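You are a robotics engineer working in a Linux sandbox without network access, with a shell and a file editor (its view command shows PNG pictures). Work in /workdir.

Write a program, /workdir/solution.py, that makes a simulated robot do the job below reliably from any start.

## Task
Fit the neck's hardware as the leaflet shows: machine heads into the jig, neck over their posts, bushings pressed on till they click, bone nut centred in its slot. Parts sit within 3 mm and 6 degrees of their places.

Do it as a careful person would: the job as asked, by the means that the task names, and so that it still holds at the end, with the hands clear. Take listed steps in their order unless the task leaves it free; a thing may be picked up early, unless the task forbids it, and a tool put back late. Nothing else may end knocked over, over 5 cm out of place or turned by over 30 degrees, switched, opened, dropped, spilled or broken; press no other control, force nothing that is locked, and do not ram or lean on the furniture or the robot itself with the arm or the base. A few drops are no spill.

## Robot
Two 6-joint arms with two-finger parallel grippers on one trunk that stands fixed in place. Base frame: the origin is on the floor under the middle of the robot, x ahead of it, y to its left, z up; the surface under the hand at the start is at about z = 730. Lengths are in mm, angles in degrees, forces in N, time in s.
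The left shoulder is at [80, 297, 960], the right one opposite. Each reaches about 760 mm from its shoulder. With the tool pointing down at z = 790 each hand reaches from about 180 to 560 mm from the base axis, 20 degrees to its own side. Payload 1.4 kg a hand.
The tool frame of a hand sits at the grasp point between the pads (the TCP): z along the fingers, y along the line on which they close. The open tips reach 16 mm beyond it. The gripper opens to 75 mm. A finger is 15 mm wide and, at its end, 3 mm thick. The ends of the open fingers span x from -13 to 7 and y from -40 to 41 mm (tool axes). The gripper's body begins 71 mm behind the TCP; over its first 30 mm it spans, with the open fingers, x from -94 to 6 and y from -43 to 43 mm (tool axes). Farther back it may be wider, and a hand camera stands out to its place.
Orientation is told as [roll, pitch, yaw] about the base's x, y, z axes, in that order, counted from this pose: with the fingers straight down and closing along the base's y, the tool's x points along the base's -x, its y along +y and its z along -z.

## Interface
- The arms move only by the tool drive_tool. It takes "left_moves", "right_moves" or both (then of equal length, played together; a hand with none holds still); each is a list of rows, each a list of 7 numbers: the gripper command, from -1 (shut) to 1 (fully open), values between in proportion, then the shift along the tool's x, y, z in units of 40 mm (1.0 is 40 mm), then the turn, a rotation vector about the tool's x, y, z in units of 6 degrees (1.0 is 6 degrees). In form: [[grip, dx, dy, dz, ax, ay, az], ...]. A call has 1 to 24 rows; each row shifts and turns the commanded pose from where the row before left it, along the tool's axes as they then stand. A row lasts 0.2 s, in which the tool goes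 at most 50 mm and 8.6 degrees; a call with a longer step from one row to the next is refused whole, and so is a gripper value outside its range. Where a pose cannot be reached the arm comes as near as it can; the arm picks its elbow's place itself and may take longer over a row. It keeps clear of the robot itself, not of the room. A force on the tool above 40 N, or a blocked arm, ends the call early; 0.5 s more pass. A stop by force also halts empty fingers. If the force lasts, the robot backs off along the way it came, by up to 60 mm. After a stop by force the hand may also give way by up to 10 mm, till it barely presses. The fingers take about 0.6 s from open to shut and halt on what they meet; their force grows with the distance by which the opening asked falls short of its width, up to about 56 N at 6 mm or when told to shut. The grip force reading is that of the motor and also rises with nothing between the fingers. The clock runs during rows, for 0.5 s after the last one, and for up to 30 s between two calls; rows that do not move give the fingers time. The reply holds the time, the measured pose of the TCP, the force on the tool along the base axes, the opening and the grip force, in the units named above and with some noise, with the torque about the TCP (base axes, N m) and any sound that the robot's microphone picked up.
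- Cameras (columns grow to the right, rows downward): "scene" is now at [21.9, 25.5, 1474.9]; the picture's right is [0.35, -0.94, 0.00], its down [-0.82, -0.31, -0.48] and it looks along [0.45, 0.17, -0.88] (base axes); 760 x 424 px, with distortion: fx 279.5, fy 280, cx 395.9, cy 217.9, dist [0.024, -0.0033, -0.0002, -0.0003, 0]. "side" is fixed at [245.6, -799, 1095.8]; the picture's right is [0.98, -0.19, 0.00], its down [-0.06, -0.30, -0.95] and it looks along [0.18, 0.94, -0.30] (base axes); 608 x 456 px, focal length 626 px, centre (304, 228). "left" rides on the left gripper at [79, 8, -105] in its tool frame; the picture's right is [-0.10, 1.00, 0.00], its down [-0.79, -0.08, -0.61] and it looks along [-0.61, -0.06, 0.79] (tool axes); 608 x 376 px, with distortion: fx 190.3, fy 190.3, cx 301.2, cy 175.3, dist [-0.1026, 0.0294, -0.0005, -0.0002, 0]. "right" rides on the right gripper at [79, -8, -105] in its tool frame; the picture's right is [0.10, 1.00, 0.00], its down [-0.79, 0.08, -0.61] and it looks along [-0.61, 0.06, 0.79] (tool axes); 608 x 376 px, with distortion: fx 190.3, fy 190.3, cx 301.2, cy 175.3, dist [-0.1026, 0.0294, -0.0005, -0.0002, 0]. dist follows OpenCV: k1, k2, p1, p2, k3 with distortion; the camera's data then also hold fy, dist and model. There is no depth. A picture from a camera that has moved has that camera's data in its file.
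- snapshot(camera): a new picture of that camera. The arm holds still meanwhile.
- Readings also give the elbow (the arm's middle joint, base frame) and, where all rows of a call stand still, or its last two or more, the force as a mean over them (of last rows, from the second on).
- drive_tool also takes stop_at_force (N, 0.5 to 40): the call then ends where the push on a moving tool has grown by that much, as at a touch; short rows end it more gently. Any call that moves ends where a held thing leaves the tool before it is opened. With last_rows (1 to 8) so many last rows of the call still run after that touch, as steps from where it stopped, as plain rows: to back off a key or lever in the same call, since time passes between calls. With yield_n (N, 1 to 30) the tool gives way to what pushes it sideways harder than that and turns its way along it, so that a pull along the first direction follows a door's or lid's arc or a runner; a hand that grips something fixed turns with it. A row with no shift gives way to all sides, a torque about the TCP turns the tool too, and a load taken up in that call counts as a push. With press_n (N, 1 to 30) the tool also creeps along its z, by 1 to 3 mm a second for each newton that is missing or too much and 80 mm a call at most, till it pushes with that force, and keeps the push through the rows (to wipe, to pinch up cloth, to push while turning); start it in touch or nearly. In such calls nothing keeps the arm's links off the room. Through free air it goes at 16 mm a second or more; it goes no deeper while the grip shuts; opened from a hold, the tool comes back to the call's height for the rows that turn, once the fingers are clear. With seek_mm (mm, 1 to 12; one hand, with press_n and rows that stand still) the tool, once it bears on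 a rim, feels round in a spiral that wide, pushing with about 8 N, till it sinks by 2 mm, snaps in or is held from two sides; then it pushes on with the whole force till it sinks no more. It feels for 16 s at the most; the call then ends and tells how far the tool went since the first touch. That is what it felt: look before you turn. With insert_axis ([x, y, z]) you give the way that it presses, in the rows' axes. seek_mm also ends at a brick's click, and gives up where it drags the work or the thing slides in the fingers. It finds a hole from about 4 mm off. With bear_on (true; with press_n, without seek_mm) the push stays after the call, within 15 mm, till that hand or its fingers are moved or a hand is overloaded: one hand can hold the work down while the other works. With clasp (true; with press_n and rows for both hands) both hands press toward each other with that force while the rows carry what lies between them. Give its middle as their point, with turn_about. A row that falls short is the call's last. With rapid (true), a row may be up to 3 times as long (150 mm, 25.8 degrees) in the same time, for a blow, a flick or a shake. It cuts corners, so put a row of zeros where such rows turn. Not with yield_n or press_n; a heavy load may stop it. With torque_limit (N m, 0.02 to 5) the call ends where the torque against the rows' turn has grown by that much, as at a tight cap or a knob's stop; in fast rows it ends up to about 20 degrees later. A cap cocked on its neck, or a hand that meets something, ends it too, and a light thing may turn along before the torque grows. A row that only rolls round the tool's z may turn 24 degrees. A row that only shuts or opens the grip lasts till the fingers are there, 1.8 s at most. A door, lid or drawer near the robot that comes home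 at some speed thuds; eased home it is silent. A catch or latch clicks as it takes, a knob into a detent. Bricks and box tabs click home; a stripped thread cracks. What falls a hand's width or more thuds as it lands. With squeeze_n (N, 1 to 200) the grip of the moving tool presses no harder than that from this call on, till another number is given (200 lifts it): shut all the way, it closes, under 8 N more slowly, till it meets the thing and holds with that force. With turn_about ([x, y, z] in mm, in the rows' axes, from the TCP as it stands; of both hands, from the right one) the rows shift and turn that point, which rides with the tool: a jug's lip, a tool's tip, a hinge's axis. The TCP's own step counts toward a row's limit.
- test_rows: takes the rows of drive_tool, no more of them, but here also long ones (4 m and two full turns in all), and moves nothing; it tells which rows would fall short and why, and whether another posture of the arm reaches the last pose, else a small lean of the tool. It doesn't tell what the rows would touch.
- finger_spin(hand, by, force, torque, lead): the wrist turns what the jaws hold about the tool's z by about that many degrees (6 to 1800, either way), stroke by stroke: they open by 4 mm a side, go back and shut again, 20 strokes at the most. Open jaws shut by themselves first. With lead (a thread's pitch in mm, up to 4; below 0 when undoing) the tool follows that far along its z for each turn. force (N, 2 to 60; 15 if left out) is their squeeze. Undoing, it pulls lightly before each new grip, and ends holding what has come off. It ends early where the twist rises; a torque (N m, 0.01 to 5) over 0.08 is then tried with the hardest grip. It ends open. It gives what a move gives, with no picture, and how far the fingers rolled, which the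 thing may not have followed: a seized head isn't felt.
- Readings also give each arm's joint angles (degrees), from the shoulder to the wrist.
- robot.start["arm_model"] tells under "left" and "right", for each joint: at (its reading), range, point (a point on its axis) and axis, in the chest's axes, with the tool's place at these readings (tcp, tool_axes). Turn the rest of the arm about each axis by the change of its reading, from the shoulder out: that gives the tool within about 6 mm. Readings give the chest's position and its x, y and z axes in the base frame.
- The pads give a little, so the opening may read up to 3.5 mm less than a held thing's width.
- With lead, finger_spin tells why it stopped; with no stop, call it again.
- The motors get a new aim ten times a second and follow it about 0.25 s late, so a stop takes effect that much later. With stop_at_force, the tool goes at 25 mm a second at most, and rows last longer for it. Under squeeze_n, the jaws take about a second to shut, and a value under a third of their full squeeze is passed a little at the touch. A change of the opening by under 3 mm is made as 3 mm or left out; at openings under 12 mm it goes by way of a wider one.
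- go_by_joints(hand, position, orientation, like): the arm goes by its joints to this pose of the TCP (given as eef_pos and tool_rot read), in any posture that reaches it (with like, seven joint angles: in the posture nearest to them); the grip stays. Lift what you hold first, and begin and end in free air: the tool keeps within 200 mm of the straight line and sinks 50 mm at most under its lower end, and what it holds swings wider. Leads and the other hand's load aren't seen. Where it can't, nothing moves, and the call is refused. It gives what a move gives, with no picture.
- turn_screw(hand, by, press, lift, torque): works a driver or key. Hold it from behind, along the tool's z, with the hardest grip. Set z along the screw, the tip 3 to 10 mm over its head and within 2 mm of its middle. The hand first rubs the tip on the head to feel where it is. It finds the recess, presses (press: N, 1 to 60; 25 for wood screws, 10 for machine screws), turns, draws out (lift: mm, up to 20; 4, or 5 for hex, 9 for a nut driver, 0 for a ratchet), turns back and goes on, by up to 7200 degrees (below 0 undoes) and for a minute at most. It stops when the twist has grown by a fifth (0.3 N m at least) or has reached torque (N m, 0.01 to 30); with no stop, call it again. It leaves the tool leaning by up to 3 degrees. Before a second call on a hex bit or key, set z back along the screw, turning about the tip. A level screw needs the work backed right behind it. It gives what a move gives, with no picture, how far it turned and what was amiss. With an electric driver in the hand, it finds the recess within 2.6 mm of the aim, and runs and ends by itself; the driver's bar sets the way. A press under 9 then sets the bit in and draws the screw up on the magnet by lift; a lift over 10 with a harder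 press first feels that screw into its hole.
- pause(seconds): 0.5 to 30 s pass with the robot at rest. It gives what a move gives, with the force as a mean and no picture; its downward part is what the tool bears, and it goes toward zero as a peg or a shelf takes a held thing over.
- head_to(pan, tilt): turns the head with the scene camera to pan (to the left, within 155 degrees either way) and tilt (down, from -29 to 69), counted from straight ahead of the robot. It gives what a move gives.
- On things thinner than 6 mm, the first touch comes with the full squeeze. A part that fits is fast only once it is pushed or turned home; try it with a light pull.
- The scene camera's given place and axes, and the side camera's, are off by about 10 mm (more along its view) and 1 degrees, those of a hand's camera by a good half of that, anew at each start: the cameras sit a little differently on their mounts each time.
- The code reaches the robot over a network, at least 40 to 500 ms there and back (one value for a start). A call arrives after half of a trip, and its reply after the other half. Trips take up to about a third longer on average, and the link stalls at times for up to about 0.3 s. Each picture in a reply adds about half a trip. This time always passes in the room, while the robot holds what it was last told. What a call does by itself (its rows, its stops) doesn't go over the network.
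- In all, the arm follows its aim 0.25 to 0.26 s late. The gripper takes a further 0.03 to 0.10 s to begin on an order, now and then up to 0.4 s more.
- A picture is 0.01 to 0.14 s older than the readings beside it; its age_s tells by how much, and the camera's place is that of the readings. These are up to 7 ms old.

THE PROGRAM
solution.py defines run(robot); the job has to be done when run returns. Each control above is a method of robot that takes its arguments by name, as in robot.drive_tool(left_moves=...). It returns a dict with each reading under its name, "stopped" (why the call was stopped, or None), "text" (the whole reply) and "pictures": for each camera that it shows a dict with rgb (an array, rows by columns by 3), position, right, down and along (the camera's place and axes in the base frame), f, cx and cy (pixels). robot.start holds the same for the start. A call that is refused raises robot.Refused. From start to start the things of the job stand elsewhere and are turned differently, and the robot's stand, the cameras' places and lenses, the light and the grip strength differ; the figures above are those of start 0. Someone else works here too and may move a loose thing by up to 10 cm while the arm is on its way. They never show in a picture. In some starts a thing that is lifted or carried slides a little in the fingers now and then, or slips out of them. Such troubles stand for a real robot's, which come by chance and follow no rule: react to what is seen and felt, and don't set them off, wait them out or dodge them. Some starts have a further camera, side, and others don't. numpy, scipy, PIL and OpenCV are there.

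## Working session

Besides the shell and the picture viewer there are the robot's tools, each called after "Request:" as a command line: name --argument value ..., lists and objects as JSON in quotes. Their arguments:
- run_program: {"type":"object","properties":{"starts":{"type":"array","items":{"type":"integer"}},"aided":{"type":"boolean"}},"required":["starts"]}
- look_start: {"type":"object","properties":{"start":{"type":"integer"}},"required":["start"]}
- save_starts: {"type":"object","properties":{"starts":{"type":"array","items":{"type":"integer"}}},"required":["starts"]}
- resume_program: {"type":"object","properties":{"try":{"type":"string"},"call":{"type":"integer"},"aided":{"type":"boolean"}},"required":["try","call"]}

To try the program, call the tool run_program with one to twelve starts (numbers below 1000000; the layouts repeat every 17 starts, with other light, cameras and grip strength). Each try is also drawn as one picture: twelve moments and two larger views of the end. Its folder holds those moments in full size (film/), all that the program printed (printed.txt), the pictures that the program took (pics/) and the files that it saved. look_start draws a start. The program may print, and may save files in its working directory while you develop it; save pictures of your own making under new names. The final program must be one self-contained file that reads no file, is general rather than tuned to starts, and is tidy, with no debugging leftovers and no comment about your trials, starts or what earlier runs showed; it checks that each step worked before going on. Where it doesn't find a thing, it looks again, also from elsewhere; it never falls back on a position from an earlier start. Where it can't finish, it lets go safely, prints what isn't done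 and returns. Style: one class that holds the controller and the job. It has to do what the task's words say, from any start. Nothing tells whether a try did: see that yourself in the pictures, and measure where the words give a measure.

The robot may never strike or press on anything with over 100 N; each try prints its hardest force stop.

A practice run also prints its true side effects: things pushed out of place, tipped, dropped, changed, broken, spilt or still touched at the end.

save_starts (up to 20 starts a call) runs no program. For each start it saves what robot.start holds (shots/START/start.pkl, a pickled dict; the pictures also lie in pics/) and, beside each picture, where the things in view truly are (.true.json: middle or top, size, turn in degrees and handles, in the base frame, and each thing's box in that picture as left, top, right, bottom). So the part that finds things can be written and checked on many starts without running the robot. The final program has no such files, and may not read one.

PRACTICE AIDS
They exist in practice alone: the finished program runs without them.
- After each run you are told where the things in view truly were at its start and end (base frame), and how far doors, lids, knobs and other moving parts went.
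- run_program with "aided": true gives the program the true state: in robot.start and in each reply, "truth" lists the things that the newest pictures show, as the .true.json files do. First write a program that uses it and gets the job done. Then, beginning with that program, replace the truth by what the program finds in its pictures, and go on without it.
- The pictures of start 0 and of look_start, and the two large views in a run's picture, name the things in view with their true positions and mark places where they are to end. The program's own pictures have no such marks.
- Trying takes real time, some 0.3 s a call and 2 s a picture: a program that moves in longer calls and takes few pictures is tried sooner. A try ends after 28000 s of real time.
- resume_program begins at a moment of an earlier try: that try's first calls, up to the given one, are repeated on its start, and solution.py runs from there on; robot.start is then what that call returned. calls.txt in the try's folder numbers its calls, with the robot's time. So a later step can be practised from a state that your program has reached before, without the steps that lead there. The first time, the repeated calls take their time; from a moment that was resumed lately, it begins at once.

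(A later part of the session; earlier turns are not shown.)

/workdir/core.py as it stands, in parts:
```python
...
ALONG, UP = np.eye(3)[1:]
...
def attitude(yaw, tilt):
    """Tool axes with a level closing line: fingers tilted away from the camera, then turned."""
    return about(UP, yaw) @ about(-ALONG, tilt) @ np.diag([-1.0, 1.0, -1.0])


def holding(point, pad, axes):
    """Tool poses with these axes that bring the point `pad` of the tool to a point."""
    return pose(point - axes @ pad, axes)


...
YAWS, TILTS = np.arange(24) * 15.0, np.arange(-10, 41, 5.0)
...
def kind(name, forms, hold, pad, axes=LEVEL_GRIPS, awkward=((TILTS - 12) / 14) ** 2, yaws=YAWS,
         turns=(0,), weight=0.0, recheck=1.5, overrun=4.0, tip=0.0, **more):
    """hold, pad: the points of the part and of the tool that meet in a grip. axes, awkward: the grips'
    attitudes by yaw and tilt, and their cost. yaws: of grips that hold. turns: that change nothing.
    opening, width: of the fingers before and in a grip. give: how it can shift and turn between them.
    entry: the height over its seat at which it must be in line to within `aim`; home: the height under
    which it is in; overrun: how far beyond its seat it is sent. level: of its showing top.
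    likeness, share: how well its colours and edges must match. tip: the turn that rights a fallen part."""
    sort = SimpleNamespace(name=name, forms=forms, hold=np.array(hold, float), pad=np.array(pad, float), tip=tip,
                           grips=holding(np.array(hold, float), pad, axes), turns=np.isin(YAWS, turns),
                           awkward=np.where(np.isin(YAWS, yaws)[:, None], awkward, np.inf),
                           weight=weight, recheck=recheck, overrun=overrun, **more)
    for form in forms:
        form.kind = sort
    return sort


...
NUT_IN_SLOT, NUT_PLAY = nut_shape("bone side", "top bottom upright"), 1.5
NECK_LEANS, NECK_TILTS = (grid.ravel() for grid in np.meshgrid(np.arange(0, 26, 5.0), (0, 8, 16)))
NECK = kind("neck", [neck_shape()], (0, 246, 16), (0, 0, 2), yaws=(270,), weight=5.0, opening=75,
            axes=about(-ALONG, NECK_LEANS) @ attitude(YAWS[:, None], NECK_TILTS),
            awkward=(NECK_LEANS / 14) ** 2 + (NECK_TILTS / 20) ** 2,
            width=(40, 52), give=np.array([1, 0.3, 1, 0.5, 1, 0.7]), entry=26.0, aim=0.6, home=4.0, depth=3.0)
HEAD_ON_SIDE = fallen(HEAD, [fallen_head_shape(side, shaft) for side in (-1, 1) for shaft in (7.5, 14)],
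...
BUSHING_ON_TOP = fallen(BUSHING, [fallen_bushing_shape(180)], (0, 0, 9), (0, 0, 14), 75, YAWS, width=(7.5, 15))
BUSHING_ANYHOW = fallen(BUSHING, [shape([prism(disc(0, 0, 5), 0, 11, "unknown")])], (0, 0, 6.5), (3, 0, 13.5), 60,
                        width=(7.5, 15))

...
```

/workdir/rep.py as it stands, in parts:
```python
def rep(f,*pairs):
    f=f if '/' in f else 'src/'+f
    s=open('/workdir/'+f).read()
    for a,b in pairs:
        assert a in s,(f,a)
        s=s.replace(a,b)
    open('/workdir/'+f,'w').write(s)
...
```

```bash
cd /workdir; cat src/e_motion.py; cat dev/r3.py; cat dev/sum.sh
```

```text
    # ---- the arms: readings and kinematics

    def pose_read(self, hand):
        axes = Rotation.from_euler("xyz", self.reply[hand.name + "_tool_rot"], degrees=True).as_matrix()
        return pose(self.reply[hand.name + "_eef_pos"], axes @ attitude(0, 0))

    def joints_read(self, hand):
        """The joint readings, refined by the finer reading of the tool's place."""
        q = np.array(self.reply[hand.name + "_joint angles"])[JOINTS] * DEG
        place, jacobian = self.nominal_tool(hand, q)
        weigh = 0.035 * DEG / spread(0.1, 0.1)
        rows, error = jacobian * weigh[:, None], gap(self.pose_read(hand), place) * weigh
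        return q + np.linalg.solve(rows.T @ rows + np.eye(6), rows.T @ error)

    def opening(self, hand):
        return self.reply[hand.name + "_gripper_width"]

    @staticmethod
    def nominal_tool(hand, q):
        """The tool's pose as the robot reads it at these joint angles, and its Jacobian."""
        place, ways, pivots = pose(q[..., :3] * 0), [], []
        for axis, pivot, angle in zip(hand.axes, hand.pivots, np.moveaxis(q - hand.zero, -1, 0)):
            ways.append(place[..., :3, :3] @ axis)
            pivots.append(carry(place, pivot))
            axes = turn(angle[..., None] * axis)
            place = place @ pose(pivot - axes @ pivot, axes)
        place = place @ hand.home
        columns = np.concatenate([np.cross(ways, place[..., :3, 3] - pivots), ways], -1)
        return place, np.moveaxis(columns, 0, -1)

    def true_tool(self, hand, q):
        """The tool's pose with the arm's errors, its Jacobian, and the terms of the joints' errors."""
        levers = self.nominal_tool(hand, q)[1][..., 2, :] / 400
        terms = np.stack([np.ones_like(q), q - EASY_POSTURE, levers], -2)
        place, jacobian = self.nominal_tool(hand, q + (terms * hand.errors[12:].reshape(3, 6)).sum(-2))
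        place = twist(hand.errors[6:12]) @ place
        place = pose(place[..., :3, 3] + hand.errors[:3], turn(hand.errors[3:6]) @ place[..., :3, :3])
        return place, jacobian, terms

    def solve(self, hand, goal, q=None):
        """Joint angles for poses, well inside their limits, and by how much they miss them."""
        if q is None:
            way = goal[..., :3, 3] - hand.pivots[0]
            q = np.zeros(goal.shape[:-2] + (6,)) + EASY_POSTURE
            heading = np.arctan2(way[..., 1], way[..., 0])
            q[..., 0] = heading * hand.axes[0, 2]
            q[..., 5] = wrap(heading / DEG - yaw_of(goal) + 180) * DEG * hand.axes[0, 2]
        low, high = (hand.limits + np.array([5, -5]) * DEG).T
        low[2] = STRAIGHTEST_ELBOW
        weigh = spread(1, 200 / DEG)
        q = np.clip(q, low, high)
        for _ in range(8):
            place, jacobian, _ = self.true_tool(hand, q)
            error, rows = (gap(goal, place) * weigh)[..., None], jacobian * weigh[:, None]
            miss = np.linalg.norm(error[..., 0], axis=-1)
            if miss.max() < 0.02:
                break
            step, free = np.zeros(q.shape), np.ones(q.shape)
            for _ in range(2):
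                part = rows * free[..., None, :]
                normal = part.swapaxes(-1, -2) @ part + np.eye(6) * (1 + 20 * miss[..., None, None])
                step += np.linalg.solve(normal, part.swapaxes(-1, -2) @ (error - rows @ step[..., None]))[..., 0]
                free = (q + step > low) & (q + step < high)
                step = np.clip(step, low - q, high - q)
            q = q + step / np.maximum(1, np.abs(step).max(-1, keepdims=True) / 0.7)
        return q, miss

    def point_jacobian(self, hand, point):
        """How a point of the tool moves and turns with the joints."""
        place, jacobian, _ = self.true_tool(hand, hand.q)
        return adjoint(pose(-place[:3, :3] @ point)) @ jacobian

    def lead_terms(self, hand, q, way):
        """A joint's command has to lead it by these terms times the unknowns in hand.lead.

        They stand for each joint's offset, an offset of the aim, the load, and each joint's friction."""
        jacobian = self.nominal_tool(hand, q)[1]
        friction = FRICTION + FRICTION_BY_REACH * np.abs(jacobian[2])
        return np.c_[np.eye(6), np.linalg.inv(jacobian)[:, :3], jacobian[2] / STIFFNESS,
                     np.diag(way * friction)]

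    def lead(self, hand, q, way=0.0):
        """The command that leaves the arm at q, after its joints have moved this way."""
        return q + self.lead_terms(hand, q, way) @ hand.lead

    # ---- the arms: moving

    def take(self, reply):
        """Takes in new readings. What is known of an arm's local errors fades as it moves."""
        self.reply = reply
        self.click_heard |= any(line.startswith("heard") and ("snap" in line or "click" in line)
                                for line in reply["text"].splitlines())
        for hand in self.hands:
            before, hand.q = hand.q, self.joints_read(hand)
            travel = np.linalg.norm((hand.q - before) * [450, 450, 350, 240, 240, 100])
            if travel < 0.5:
                continue
            keep, local = np.exp(-(travel + 3) / 100), slice(hand.slot.start, hand.slot.start + 6)
            hand.errors[:6] *= keep
            self.cover[local] *= keep
            self.cover[:, local] *= keep
            self.cover[local, local] += np.diag(WANDER ** 2 * (1 - keep ** 2))
            hand.lead_cover += np.diag(LEAD_DRIFT ** 2 * travel / 300)

    def rows_to(self, hand, goal, aim, longest=1.0):
        """Rows of drive_tool from one commanded pose to another."""
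        whole = untwist(invert(aim) @ goal)
        count = 1 + int(max(np.linalg.norm(whole[:3]) / 48, np.linalg.norm(whole[3:]) / 8.3 / DEG) / longest)
        rows = []
        for left in range(count, 0, -1):
            step = untwist(invert(aim) @ goal) / left
            aim = aim @ twist(step)
            rows.append([hand.grip] + (step / spread(40, 6)).tolist())
        return rows

    def command(self, hand, path, rapid=False):
        """Plays joint commands, about one a row. Tells whether all of them ran."""
        rows = []
        for goal in self.nominal_tool(hand, np.clip(path, *hand.limits.T))[0]:
            rows += self.rows_to(hand, goal, hand.aim, 3 if rapid else 1)
            hand.aim = goal
        for first in range(0, len(rows), 24):
            self.take(self.robot.drive_tool(rapid=rapid, **{hand.name + "_moves": rows[first:first + 24]}))
            if self.reply["stopped"] or "out of reach" in self.reply["text"]:
                self.take_aim(hand)
                return False
        return True

    def take_aim(self, hand):
        """Sets the commanded pose to the present one, so that it is known again."""
        hand.aim = self.pose_read(hand)
        try:
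            self.take(self.robot.go_by_joints(hand=hand.name, position=self.reply[hand.name + "_eef_pos"],
                                              orientation=self.reply[hand.name + "_tool_rot"]))
        except self.robot.Refused:
            hand.lead_cover[6:9, 6:9] += np.eye(3) * 3.0 ** 2

    def follow(self, hand, path, in_free_air=True):
        """Goes through joint postures and ends at rest. Learns from where the arm ends."""
        commands, way, run, last = [], np.zeros(6), np.zeros(6), hand.q
        for q in path:
            change = np.where(np.abs(q - last) > 0.12 * DEG, q - last, 0)
            run = np.where(change * way < 0, 0, run) + np.abs(change)
            way, last = np.where(change != 0, np.sign(change), way), last + change
            commands.append(self.lead(hand, q, way))
        if not self.command(hand, commands + commands[-1:] * 3 + [self.lead(hand, path[-1])]) and in_free_air:
            raise RuntimeError("the %s arm was stopped: %s" % (hand.name, self.reply["stopped"]))
        short, terms = path[-1] - hand.q, self.lead_terms(hand, path[-1], way)
        moved = (run > 0.8 * DEG) & (np.abs(short) < 2.5 * DEG) & in_free_air
        noise = (np.eye(6) * (0.14 * DEG) ** 2 + terms[:, 6:9] @ terms[:, 6:9].T * 0.7 ** 2)[moved][:, moved]
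        link = hand.lead_cover @ terms[moved].T
        gain = link @ np.linalg.inv(terms[moved] @ link + noise)
        hand.lead += gain @ short[moved]
        hand.lead_cover -= gain @ link.T

    def line(self, hand, q, goal, step):
        """Joint postures along a straight way from a posture to a pose, slower at the ends."""
        start, end = self.true_tool(hand, q)[0], self.solve(hand, goal)[0]
        way = gap(self.true_tool(hand, end)[0], start)
        count = 2 + int(max(np.linalg.norm(way[:3]) / step, np.abs(end - q).max() / (0.25 * step * DEG)))
        share = (1 - np.cos(np.arange(1, count + 1) / count * np.pi))[:, None] / 2
        guess = q + (end - q) * share
        axes = (turn(way[3:] * share) @ start[:3, :3] if np.abs(end - q)[5] < 60 * DEG
                else self.true_tool(hand, guess)[0][:, :3, :3])
        return list(self.solve(hand, pose(start[:3, 3] + way[:3] * share, axes), guess)[0][:-1]) + [end]

    def move(self, hand, *goals, step=25.0):
        path = [hand.q]
        for goal in goals:
            path += self.line(hand, path[-1], goal, step)
        self.follow(hand, path[1:])

    def rise(self, hand, height):
        self.move(hand, flat(z=height) @ self.place(hand), step=6.0)

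    def travel(self, hand, goal):
        """Goes to a pose, high enough to pass over everything on the board."""
        stops = [self.place(hand), goal]
        if np.abs(gap(*stops)[[0, 1, 5]] / [30, 30, 0.3]).max() < 1:
            return self.move(hand, goal, step=15.0)
        lacks = [self.place(self.board)[2, 3] + TRAVEL_HEIGHT - stop[2, 3] for stop in stops]
        return self.move(hand, *[flat(z=lack) @ stop for lack, stop in zip(lacks, stops) if lack > 3], goal)

    def park(self, hand):
        goal = pose(hand.pivots[0] * [0, 1.4, 1] + [330, 0, 10], attitude(hand.pivots[0][1] / 15, 0))
        if np.linalg.norm(gap(goal, self.place(hand))[:3]) > 40:
            self.travel(hand, goal)

    def over(self, hand, goal, height):
        """The pose from which the shoulder alone lowers the hand by this much to a goal."""
        q = self.solve(hand, goal)[0]
        q[1] += height / self.true_tool(hand, q)[1][2, 1]
        return self.true_tool(hand, q)[0]

    def steer(self, hand, goal, point):
        """Turns of the shoulder and the wrist that give a point of the tool its place and yaw in a goal."""
        now, used, change = self.place(hand), [1, 3, 4, 5], np.zeros(6)
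        jacobian = self.point_jacobian(hand, point)[[0, 1, 2, 5]]
        error = gap(goal @ pose(point), now @ pose(point))[[0, 1, 2, 5]]
        for _ in range(3):
            change[used] += np.linalg.solve(jacobian[:, used], error)
            error = gap(goal @ pose(point), self.true_tool(hand, hand.q + change)[0] @ pose(point))[[0, 1, 2, 5]]
        return change

    def trim(self, hand, goal, point, tolerance):
        """Nudges the wrist till the shoulder's arc leads a point of the tool to its goal.

        Tells how far off it was at first, in mm."""
        offs = []
        for _ in range(8):
            change = self.steer(hand, goal, point) * [0, 0, 0, 1, 1, 1]
            effect = np.linalg.norm(self.point_jacobian(hand, point)[:2], axis=0)
            off = np.abs(change) * np.maximum(effect, 30)
            offs.append(np.linalg.norm(off))
            if off.max() < tolerance:
                break
            way, before = np.sign(change) * (off > 0.7 * tolerance), hand.q
            side = (way > 0).astype(int), np.arange(6)
            kick = way * (hand.kick[side] + np.minimum(np.abs(change), 2 * DEG) / KICK_YIELD)
            if not self.command(hand, self.lead(hand, hand.q) + np.outer([1, 0, 0], kick)):
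                raise RuntimeError("the %s wrist was stopped" % hand.name)
            short = way * (np.clip(change, -2 * DEG, 2 * DEG) - (hand.q - before))
            share = 0.6 / (1 + np.abs(change) / (0.5 * DEG))
            hand.kick[side] = np.clip(hand.kick[side] + share * short / KICK_YIELD, 0.5 * DEG, 2.5 * DEG)
        if offs[-1] > 5:
            raise RuntimeError("the %s wrist does not follow" % hand.name)
        return offs[0]

    def lower(self, hand, goal, point, beyond=0.0, in_free_air=True):
        """Lowers a point of the tool to its height in a goal by the shoulder, then straight on down."""
        change = self.steer(hand, goal, point) * [0, 1, 0, 0, 0, 0]
        count = 2 + int(abs(change[1]) / (0.4 * DEG))
        path = [hand.q + change * share for share in np.arange(1, count + 1) / count]
        if beyond:
            path += self.line(hand, path[-1], flat(z=-beyond) @ self.true_tool(hand, path[-1])[0], 4.0)
        self.follow(hand, path, in_free_air)

    def push(self, hand, point, force):
        """Presses straight down with a point of the tool, so briefly that the arm does not count as blocked."""
        strain = -force * self.point_jacobian(hand, point)[2] / STIFFNESS
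        rest = self.lead(hand, hand.q)
        strain += self.lead(hand, hand.q, np.sign(strain) * np.minimum(np.abs(strain) / DEG, 1)) - rest
        self.command(hand, rest + np.outer([0.2, 0.4, 0.6, 1, 1, 0.6, 0.3, 0, 0], strain), rapid=True)

    def set_fingers(self, hand, opening):
        hand.grip = float(np.clip(opening / 37.5 - 1, -1, 1))
        self.take(self.robot.drive_tool(**{hand.name + "_moves": [[hand.grip] + [0.0] * 6] * 3}))

CAND={348.0:'048_start124/im/c175.pkl',828.0:'048_start125/im/c386.pkl'}
MAXSEARCH=10
MAXTROUBLE=8
_run=run
def run(robot):
    global RESUME
    RESUME=CAND[min(CAND,key=lambda t:abs(t-robot.start['time_s']))];_run(robot)
def script(j):
    j.troubles=j.searches=0
    j.work();j.finish();P('FINISHED')
for d in "$@"; do echo "== $(basename $d): $(grep -cE '^PLAN' $d/log.txt) carries, $(grep -c '^   push' $d/log.txt) pushes; $(grep GAUGE $d/log.txt | sed -E 's/GAUGE (True|False) \[[^]]*\] \[ *([-0-9.]+).*true/\1 \2 true/' | tr '\n' ';')"; grep -E "^TROUBLE|GAVE UP|CRASH|left the tool|passed its limit" $d/log.txt | cut -c1-110; grep -q FINISHED $d/log.txt || echo NOT FINISHED; done
```

```bash
cd /workdir; cat > /tmp/e.py <<'EOF'
from rep import *
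rep('src/c_kinds.py',
('''         turns=(0,), weight=0.0, recheck=1.5, overrun=4.0, tip=0.0, **more):
    """hold, pad: the points of the part and of the tool that meet in a grip. axes, awkward: the grips'
    attitudes by yaw and tilt, and their cost. yaws: of grips that hold. turns: that change nothing.
''','''         turns=(0,), shifts=0.0, weight=0.0, recheck=1.5, overrun=4.0, tip=0.0, **more):
    """hold, pad: the points of the part and of the tool that meet in a grip. axes, shifts, awkward: the grips'
    attitudes by yaw and tilt, offsets and cost. yaws: of grips that hold. turns: that change nothing.
'''),
('grips=holding(np.array(hold, float), pad, axes), turns','grips=holding(np.add(hold, shifts), pad, axes), turns'),
('''NECK_LEANS, NECK_TILTS = (grid.ravel() for grid in np.meshgrid(np.arange(0, 26, 5.0), (0, 8, 16)))
''','''NECK_LEANS, NECK_TILTS, NECK_SHIFTS = np.reshape(np.meshgrid(np.arange(0, 26, 5.0), (0, 8, 16), (0, -30, 30)), (3, -1))
'''),
('''attitude(YAWS[:, None], NECK_TILTS),
            awkward=(NECK_LEANS / 14) ** 2 + (NECK_TILTS / 20) ** 2,
''','''attitude(YAWS[:, None], NECK_TILTS), shifts=np.outer(NECK_SHIFTS, ALONG),
            awkward=(NECK_LEANS / 14) ** 2 + (NECK_TILTS / 20) ** 2 + (NECK_SHIFTS / 8) ** 2,
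'''),
('''(0, 0, 6.5), (3, 0, 13.5), 60,
                        width=(7.5, 15))''','''(0, 0, 6.5), (-3, 0, 15.5),
                        60, width=(7.5, 15))'''))
EOF
python /tmp/e.py; python mk.py dev/r3.py; awk 'length>120' core.py
```

```text
(no output)
```

Request:
resume_program --try "048_start125" --call 386 --aided true

```text
start 125: the program ran to its end; ended at 1347 s after 244 calls; force stops 0; side effects: none; picture: runs/051_start125/film.png
truly, at the start (base frame, mm): maple guitar neck middle [326.0, 97.0, 765.0], turned -90.0 degrees; treble machine head middle [420.0, 27.0, 757.0], turned -86.0 degrees; treble machine head middle [420.0, -24.0, 757.0], turned -95.0 degrees; treble machine head middle [420.0, -79.0, 757.0], turned -88.0 degrees; bass machine head middle [420.0, -130.0, 757.0], turned -86.0 degrees; bass machine head middle [420.0, -186.0, 757.0], turned -95.0 degrees; bass machine head middle [373.0, -286.0, 753.0], turned 171.0 degrees; bone string nut middle [423.0, 220.0, 752.0], turned -90.0 degrees; brass bushing middle [402.0, 162.0, 752.0], turned 90.0 degrees; brass bushing middle [402.0, 122.0, 752.0], turned 90.0 degrees; brass bushing middle [402.0, 82.0, 752.0], turned 90.0 degrees; brass bushing middle [444.0, 162.0, 752.0], turned 90.0 degrees; brass bushing middle [444.0, 122.0, 752.0], turned 90.0 degrees; brass bushing middle [444.0, 82.0, 752.0], turned 90.0 degrees; green job board middle [444.0, 100.0, 741.0], turned -90.0 degrees; headstock jig middle [540.0, 106.0, 758.0], turned -90.0 degrees
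truly, at the end (base frame, mm): maple guitar neck middle [540.0, 97.0, 777.0], turned -90.0 degrees; treble machine head middle [504.0, -146.0, 772.0], turned -90.0 degrees; treble machine head middle [504.0, -183.0, 772.0], turned -90.0 degrees; treble machine head middle [504.0, -109.0, 772.0], turned -90.0 degrees; bass machine head middle [578.0, -108.0, 772.0], turned -90.0 degrees; bass machine head middle [578.0, -145.0, 772.0], turned -90.0 degrees; bass machine head middle [578.0, -183.0, 772.0], turned -90.0 degrees; bone string nut middle [540.0, -51.0, 789.0], turned -90.0 degrees; brass bushing middle [520.0, -143.0, 778.0], turned 42.0 degrees; brass bushing middle [520.0, -180.0, 778.0], turned 57.0 degrees; brass bushing middle [562.0, -106.0, 778.0], turned 61.0 degrees; brass bushing middle [520.0, -106.0, 778.0], turned 51.0 degrees; brass bushing middle [562.0, -180.0, 778.0], turned 58.0 degrees; brass bushing middle [562.0, -143.0, 778.0], turned 65.0 degrees; yellow power plug middle [543.0, -449.0, 736.0], turned 92.0 degrees; white power plug middle [582.0, -414.0, 736.0], turned 91.0 degrees
```

Request:
resume_program --try "048_start124" --call 175 --aided true

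```text
start 124: the program ran to its end; ended at 604 s after 156 calls; force stops 0; side effects: neck maple is still touched; picture: runs/052_start124/film.png
truly, at the start (base frame, mm): maple guitar neck middle [326.0, 97.0, 765.0], turned -90.0 degrees; treble machine head middle [420.0, 27.0, 757.0], turned -86.0 degrees; treble machine head middle [420.0, -24.0, 757.0], turned -95.0 degrees; treble machine head middle [420.0, -79.0, 757.0], turned -88.0 degrees; bass machine head middle [420.0, -130.0, 757.0], turned -86.0 degrees; bass machine head middle [420.0, -186.0, 757.0], turned -95.0 degrees; bass machine head middle [416.0, -267.0, 757.0], turned 98.0 degrees; bone string nut middle [423.0, 220.0, 752.0], turned -90.0 degrees; brass bushing middle [402.0, 162.0, 752.0], turned 90.0 degrees; brass bushing middle [402.0, 122.0, 752.0], turned 90.0 degrees; brass bushing middle [402.0, 82.0, 752.0], turned 90.0 degrees; brass bushing middle [444.0, 162.0, 752.0], turned 90.0 degrees; brass bushing middle [444.0, 122.0, 752.0], turned 90.0 degrees; brass bushing middle [444.0, 82.0, 752.0], turned 90.0 degrees; green job board middle [444.0, 100.0, 741.0], turned -90.0 degrees; headstock jig middle [540.0, 106.0, 758.0], turned -90.0 degrees
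truly, at the end (base frame, mm): maple guitar neck middle [476.0, 87.0, 762.0], turned -90.0 degrees; treble machine head middle [502.0, -145.0, 770.0], turned -92.0 degrees; treble machine head middle [500.0, -183.0, 770.0], turned -91.0 degrees; treble machine head middle [503.0, -109.0, 770.0], turned -91.0 degrees; bass machine head middle [578.0, -109.0, 772.0], turned -90.0 degrees; bass machine head middle [577.0, -145.0, 772.0], turned -90.0 degrees; bass machine head middle [577.0, -183.0, 772.0], turned -91.0 degrees; bone string nut middle [423.0, 220.0, 752.0], turned -90.0 degrees; brass bushing middle [402.0, 162.0, 752.0], turned 90.0 degrees; brass bushing middle [402.0, 122.0, 752.0], turned 90.0 degrees; brass bushing middle [402.0, 82.0, 752.0], turned 90.0 degrees; brass bushing middle [449.0, 162.0, 753.0], turned 89.0 degrees; brass bushing middle [444.0, 122.0, 752.0], turned 90.0 degrees; brass bushing middle [444.0, 82.0, 752.0], turned 90.0 degrees; green job board middle [444.0, 100.0, 741.0], turned -90.0 degrees; headstock jig middle [541.0, 105.0, 758.0], turned -90.0 degrees
gave up 'too much trouble: the left wrist does not follow'
```

```bash
cd /workdir; grep -E "MARK|PLAN|TROUBLE|STANDUP|SETDOWN|SEARCH|choose|bare|brass|GAVE UP|CRASH|FINISHED|!!|GAUGE" runs/051_start125/log.txt | cut -c1-170 | head -40; echo; grep -vE "^    (moved|match )" runs/052_start124/log.txt | cut -c1-200 | head -120
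```

```text
SEARCH [-7.63 43.37 82.01]
   choose bush19 False [-43.6 25.9 8.0 y0.0 l0.0] 
   choose bush19 False [-3.2 -11.6 8.0 y0.0 l0.0] 
   choose bush19 False [-43.6 -11.6 8.0 y0.0 l0.0] 
   choose bush19 False [-4.7 63.3 8.0 y0.0 l0.0] 
   brass bush19/any True [52.5 43.2 0.0 y0.0 l0.0] err [ 0.5  0.2 -1. ] true bras [496.0, 143.0, 745.0] y15.0 l67
   choose bush19/top False [52.5 43.2 0.0 y0.0 l0.0] 
   brass bush19/any True [52.5 43.3 0.0 y0.0 l0.0] err [ 0.5  0.3 -1. ] true bras [496.0, 143.0, 745.0] y15.0 l67
MARK stand call=395 t=843.7
STANDUP bush19/any [52.5 43.3 0.0 y0.0 l0.0] err [ 0.5  0.3 -1. ] true bras [496.0, 143.0, 745.0] y15.0 l67
SETDOWN bush19/any [480.3 136.6 776.8 y-1 t35]
   bare True
SEARCH [-71.72 120.01   4.39]
   choose bush19 False [-67.9 118.0 0.0 y0.0 l0.0] 
   choose bush19 False [-6.4 65.7 8.0 y0.0 l0.0] 
   brass bush19/any True [-66.5 117.9 0.0 y0.0 l0.0] err [-0.5  0.9 -1. ] true bras [378.0, 217.0, 745.0] y44.0 l67
   choose bush19/top False [-66.5 117.9 0.0 y0.0 l0.0] 
MARK stand call=423 t=899.0
STANDUP bush19/side [-66.5 117.9 0.0 y-90.0 l0.0] err [-0.5  0.9 -1. ] true bras [378.0, 217.0, 745.0] y44.0 l67
SETDOWN bush19/side [372.8 221.1 779.3 y-91 t25]
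   bare True
SEARCH [-67.   118.13   3.17]
   choose bush19 True [-63.1 111.9 0.0 y0.0 l0.0] err [-0.1 -0.1  0. ] true bras [381.0, 212.0, 744.0] y98.0 l0
   choose bush19 True [-63.1 112.1 0.0 y0.0 l0.0] err [-0.1  0.1  0. ] true bras [381.0, 212.0, 744.0] y98.0 l0
MARK carry call=453 t=961.2
PLAN bush17 [396.0 157.8 746.9 y-0.9 l0.0] right from [394.2 154.8 766.3 y59 t25] to treb14 [504.8 -150.3 792.1 y14 t25] cpu 2.4
MARK press call=485 t=1034.6
   !! None ['heard: snap']
MARK carry call=495 t=1056.3
PLAN bush19 [375.9 208.1 738.9 y-0.9 l0.0] left from [374.4 208.2 758.7 y-1 t15] to boar5 [374.3 -7.9 758.7 y-46 t15] cpu 2.5
TROUBLE a bushing is not where it was call 499 view 128
MARK trouble call=499 t=1068.9
SEARCH [-63.01 112.13   0.01]
   choose bush19 True [-44.3 165.7 0.0 y-0.0 l0.0] err [-0.3 -0.3  0. ] true bras [400.0, 266.0, 744.0] y101.0 l0
   choose bush19 True [-44.4 166.0 0.0 y-0.0 l0.0] err [-0.4 -0.   0. ] true bras [400.0, 266.0, 744.0] y101.0 l0
MARK carry call=507 t=1083.0
PLAN bush19 [395.4 261.8 738.9 y-0.9 l0.0] left from [393.8 261.8 758.7 y-1 t15] to boar5 [374.2 -7.8 758.7 y-46 t15] cpu 1.6
   bare True
MARK carry call=524 t=1121.9
PLAN bush19 [374.5 -8.5 738.9 y-45.9 l0.0] right from [373.4 -9.5 758.7 y44 t15] to treb10 [506.6 -113.1 792.5 y29 t15] cpu 1.6

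   release neck7 on boar5 [83.3 -247.0 107.0 y-0.1 l3.7] w 0.0
    fingers 75 -> 75.1
VIEW 51 scene t=363.7 call=181 cpu=0 [0.0 0.0 0.0 y-180 t-0]
VIEW 52 right t=373.9 call=184 cpu=6 [496.5 -169.7 903.4 y15 t10]
MARK carry call=184 t=373.9
TROUBLE no way to carry a neck call 184 view 52
MARK trouble call=184 t=373.9
VIEW 53 right t=377.3 call=187 cpu=7 [495.8 -169.5 904.4 y15 t10]
MARK carry call=187 t=377.3
PLAN neck7 [474.5 -142.4 750.8 y0.3 l17.2] left from [468.7 74.3 765.6 y-95 t16] to jig6 [536.4 83.7 781.9 y-89 t16] cpu 0.5
VIEW 54 left t=385.9 call=191 cpu=8 [468.0 74.0 819.5 y-95 t16]
      neck [-63.9 -9.0 13.0 y-0.3 l18.4] err [-0.6  0.1 -0.7] true mapl [475.0, 88.0, 762.0] y-91.0 l21
VIEW 55 right t=385.9 call=192 cpu=8 [496.1 -169.5 904.6 y15 t10]
      neck [-63.8 -9.0 13.1 y-0.3 l18.7] err [-0.5  0.1 -0.7] true mapl [475.0, 88.0, 762.0] y-91.0 l21
VIEW 56 left t=389.5 call=194 cpu=8 [468.9 73.9 791.5 y-95 t16]
      neck [-63.7 -9.0 13.2 y-0.3 l19.1] err [-0.4  0.1 -0.6] true mapl [475.0, 88.0, 762.0] y-91.0 l21
VIEW 57 right t=389.5 call=195 cpu=9 [496.4 -169.4 904.5 y15 t10]
      neck [-63.6 -9.0 13.2 y-0.3 l19.3] err [-0.4  0.1 -0.6] true mapl [475.0, 88.0, 762.0] y-91.0 l21
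TROUBLE the left wrist does not follow call 203 view 57
MARK trouble call=203 t=400.9
VIEW 58 right t=410.8 call=208 cpu=9 [496.9 -169.6 905.3 y15 t10]
MARK carry call=208 t=410.8
PLAN neck7 [474.9 -142.7 751.1 y0.2 l19.4] left from [468.8 74.0 765.7 y-95 t16] to jig6 [536.4 83.4 781.8 y-89 t16] cpu 0.4
VIEW 59 left t=419.3 call=212 cpu=10 [465.6 74.7 816.7 y-95 t15]
      neck [-63.6 -9.1 13.3 y-0.3 l19.6] err [-0.3  0.  -0.5] true mapl [475.0, 88.0, 762.0] y-91.0 l21
VIEW 60 right t=419.3 call=213 cpu=10 [496.7 -169.7 905.2 y15 t10]
      neck [-63.5 -9.1 13.3 y-0.3 l19.7] err [-0.2 -0.  -0.5] true mapl [475.0, 88.0, 762.0] y-91.0 l21
VIEW 61 left t=424.4 call=216 cpu=11 [467.3 74.1 791.8 y-96 t16]
      neck [-63.5 -9.1 13.4 y-0.3 l19.9] err [-0.2 -0.  -0.4] true mapl [475.0, 88.0, 762.0] y-91.0 l21
VIEW 62 right t=424.4 call=217 cpu=11 [496.7 -169.6 905.2 y15 t10]
      neck [-63.5 -9.1 13.4 y-0.3 l19.9] err [-0.2 -0.  -0.4] true mapl [475.0, 88.0, 762.0] y-91.0 l21
TROUBLE the left wrist does not follow call 225 view 62
MARK trouble call=225 t=435.5
VIEW 63 right t=445.2 call=230 cpu=12 [496.7 -168.9 905.8 y15 t10]
MARK carry call=230 t=445.2
PLAN neck7 [475.2 -142.7 751.2 y0.2 l19.9] left from [469.0 74.1 765.8 y-96 t16] to jig6 [536.5 83.6 781.7 y-89 t16] cpu 0.4
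VIEW 64 left t=453.7 call=234 cpu=12 [466.6 75.1 815.3 y-95 t15]
      neck [-63.4 -9.1 13.4 y-0.3 l20.0] err [-0.1  1.  -0.4] true mapl [475.0, 87.0, 762.0] y-91.0 l21
VIEW 65 right t=453.7 call=235 cpu=13 [496.2 -169.1 905.9 y15 t10]
      neck [-63.3 -9.1 13.4 y-0.3 l20.1] err [-0.   0.9 -0.4] true mapl [475.0, 87.0, 762.0] y-91.0 l21
VIEW 66 left t=457.3 call=237 cpu=13 [468.7 75.0 791.7 y-95 t16]
      neck [-63.3 -9.1 13.4 y-0.3 l20.1] err [-0.   0.9 -0.4] true mapl [475.0, 87.0, 762.0] y-91.0 l21
VIEW 67 right t=457.3 call=238 cpu=13 [496.2 -168.9 905.8 y15 t10]
      neck [-63.3 -9.1 13.4 y-0.3 l20.2] err [ 0.   0.9 -0.4] true mapl [475.0, 87.0, 762.0] y-91.0 l21
TROUBLE the left wrist does not follow call 246 view 67
MARK trouble call=246 t=468.7
VIEW 68 right t=478.5 call=251 cpu=14 [496.2 -169.1 905.9 y15 t10]
MARK carry call=251 t=478.5
PLAN neck7 [475.3 -142.7 751.2 y0.2 l20.2] left from [469.1 74.1 765.8 y-96 t16] to jig6 [536.6 83.6 781.7 y-89 t16] cpu 0.4
VIEW 69 left t=487.1 call=255 cpu=15 [467.2 76.1 814.8 y-96 t15]
      neck [-63.2 -9.1 13.4 y-0.3 l20.2] err [-0.9  0.9 -0.3] true mapl [476.0, 87.0, 762.0] y-91.0 l21
VIEW 70 right t=487.1 call=256 cpu=15 [496.0 -168.9 906.3 y15 t10]
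      neck [-63.2 -9.2 13.4 y-0.3 l20.2] err [-0.9  0.9 -0.3] true mapl [476.0, 87.0, 762.0] y-91.0 l21
VIEW 71 left t=490.7 call=258 cpu=15 [468.4 74.4 792.1 y-96 t16]
      neck [-63.2 -9.2 13.5 y-0.3 l20.3] err [-0.9  0.9 -0.3] true mapl [476.0, 87.0, 762.0] y-91.0 l21
VIEW 72 right t=490.7 call=259 cpu=15 [495.9 -168.9 906.3 y15 t10]
      neck [-63.1 -9.2 13.5 y-0.3 l20.3] err [-0.8  0.8 -0.3] true mapl [476.0, 87.0, 762.0] y-91.0 l21
TROUBLE the left wrist does not follow call 267 view 72
MARK trouble call=267 t=501.9
VIEW 73 right t=511.6 call=272 cpu=16 [496.2 -168.9 906.1 y15 t10]
MARK carry call=272 t=511.6
PLAN neck7 [475.3 -142.8 751.2 y0.2 l20.3] left from [469.2 73.9 765.8 y-96 t16] to jig6 [536.6 83.5 781.6 y-90 t16] cpu 0.4
VIEW 74 left t=520.0 call=276 cpu=17 [466.4 75.0 814.7 y-95 t15]
      neck [-63.1 -9.2 13.5 y-0.3 l20.3] err [-0.8  0.8 -0.3] true mapl [476.0, 87.0, 762.0] y-91.0 l21
VIEW 75 right t=520.0 call=277 cpu=17 [495.9 -168.9 906.1 y15 t10]
      neck [-63.1 -9.2 13.5 y-0.3 l20.3] err [-0.8  0.8 -0.2] true mapl [476.0, 87.0, 762.0] y-91.0 l21
VIEW 76 left t=523.5 call=279 cpu=17 [468.8 73.9 791.8 y-96 t16]
      neck [-63.1 -9.2 13.5 y-0.3 l20.4] err [-0.8  0.8 -0.2] true mapl [476.0, 87.0, 762.0] y-91.0 l21
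VIEW 77 right t=523.5 call=280 cpu=17 [495.9 -168.9 906.1 y15 t10]
      neck [-63.0 -9.2 13.5 y-0.3 l20.4] err [-0.7  0.8 -0.2] true mapl [476.0, 87.0, 762.0] y-91.0 l21
TROUBLE the left wrist does not follow call 288 view 77
MARK trouble call=288 t=534.9
VIEW 78 right t=544.6 call=293 cpu=18 [495.9 -169.2 906.1 y15 t10]
MARK carry call=293 t=544.6
PLAN neck7 [475.5 -142.8 751.1 y0.2 l20.4] left from [469.3 73.9 765.8 y-96 t16] to jig6 [536.6 83.5 781.6 y-90 t16] cpu 0.4
VIEW 79 left t=553.1 call=297 cpu=19 [465.7 74.5 814.6 y-96 t15]
      neck [-63.0 -9.3 13.5 y-0.3 l20.4] err [-0.7  0.8 -0.2] true mapl [476.0, 87.0, 762.0] y-91.0 l21
VIEW 80 right t=553.1 call=298 cpu=19 [496.0 -169.1 906.3 y15 t10]
      neck [-63.0 -9.3 13.5 y-0.3 l20.4] err [-0.7  0.7 -0.2] true mapl [476.0, 87.0, 762.0] y-91.0 l21
VIEW 81 left t=557.0 call=300 cpu=20 [467.8 73.9 791.7 y-95 t16]
      neck [-62.9 -9.3 13.5 y-0.3 l20.5] err [-0.6  0.7 -0.2] true mapl [476.0, 87.0, 762.0] y-91.0 l21
VIEW 82 right t=557.0 call=301 cpu=20 [496.1 -168.9 906.4 y15 t10]
      neck [-62.9 -9.3 13.5 y-0.3 l20.5] err [-0.6  0.7 -0.2] true mapl [476.0, 87.0, 762.0] y-91.0 l21
TROUBLE the left wrist does not follow call 309 view 82
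MARK trouble call=309 t=569.3
VIEW 83 right t=579.0 call=314 cpu=20 [496.0 -168.9 905.4 y15 t10]
MARK carry call=314 t=579.0
PLAN neck7 [475.6 -142.8 751.1 y0.2 l20.5] left from [469.4 73.9 765.8 y-96 t16] to jig6 [536.6 83.6 781.5 y-90 t16] cpu 0.4
VIEW 84 left t=587.4 call=318 cpu=21 [467.2 74.6 814.3 y-95 t15]
      neck [-62.9 -9.3 13.5 y-0.3 l20.5] err [-0.6  0.7 -0.2] true mapl [476.0, 87.0, 762.0] y-90.0 l22
VIEW 85 right t=587.4 call=319 cpu=22 [495.5 -168.9 905.7 y15 t10]
      neck [-62.8 -9.3 13.5 y-0.3 l20.5] err [-0.6  0.7 -0.2] true mapl [476.0, 87.0, 762.0] y-90.0 l22
VIEW 86 left t=593.1 call=322 cpu=22 [468.3 74.8 791.8 y-96 t15]
      neck [-62.8 -9.3 13.5 y-0.3 l20.5] err [-0.5  0.7 -0.1] true mapl [476.0, 87.0, 762.0] y-90.0 l22
VIEW 87 right t=593.1 call=323 cpu=23 [495.5 -168.8 905.7 y15 t10]
      neck [-62.8 -9.4 13.5 y-0.3 l20.5] err [-0.5  0.7 -0.1] true mapl [476.0, 87.0, 762.0] y-90.0 l22
TROUBLE the left wrist does not follow call 331 view 87
MARK trouble call=331 t=604.0
GAVE UP solution.py", line 2037, in script
    j.work();j.finish();P('FINISHED')
    ~~~~~~^^
  File "solution.py", line 1848, in work
    self.persist(self.fit_neck)
    ~~~~~~~~~~~~^^^^^^^^^^^^^^^
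  File "solution.py", line 1987, in persist
    def persist(s,step): super().persist(lambda:s.logged(step))
                         ~~~~~~~~~~~~~~~^^^^^^^^^^^^^^^^^^^^^^^
  File "solution.py", line 1720, in persist
    elif step():
         ~~~~^^
  File "solution.py", line 1987, in <lambda>
    def persist(s,step): super().persist(lambda:s.logged(step))
                                                ~~~~~~~~^^^^^^
  File "solution.py", line 1985, in logged
    if s.troubles>=globals().get('MAXTROUBLE',99): raise KeyError('too much trouble: %s'%e)
                                                   ^^^^^^^^^^^^^^^^^^^^^^^^^^^^^^^^^^^^^^^^
KeyError: 'too much trouble: the left wrist does not follow'

MARK end call=331 t=604.0
cpu 22.867591552 {'drive_tool': array([102.  , 154.99]), 'snapshot': array([37.  , 26.66]), 'test_rows': array([15.  ,  7.52]), 'pause': array([2.  , 2.49])}
```

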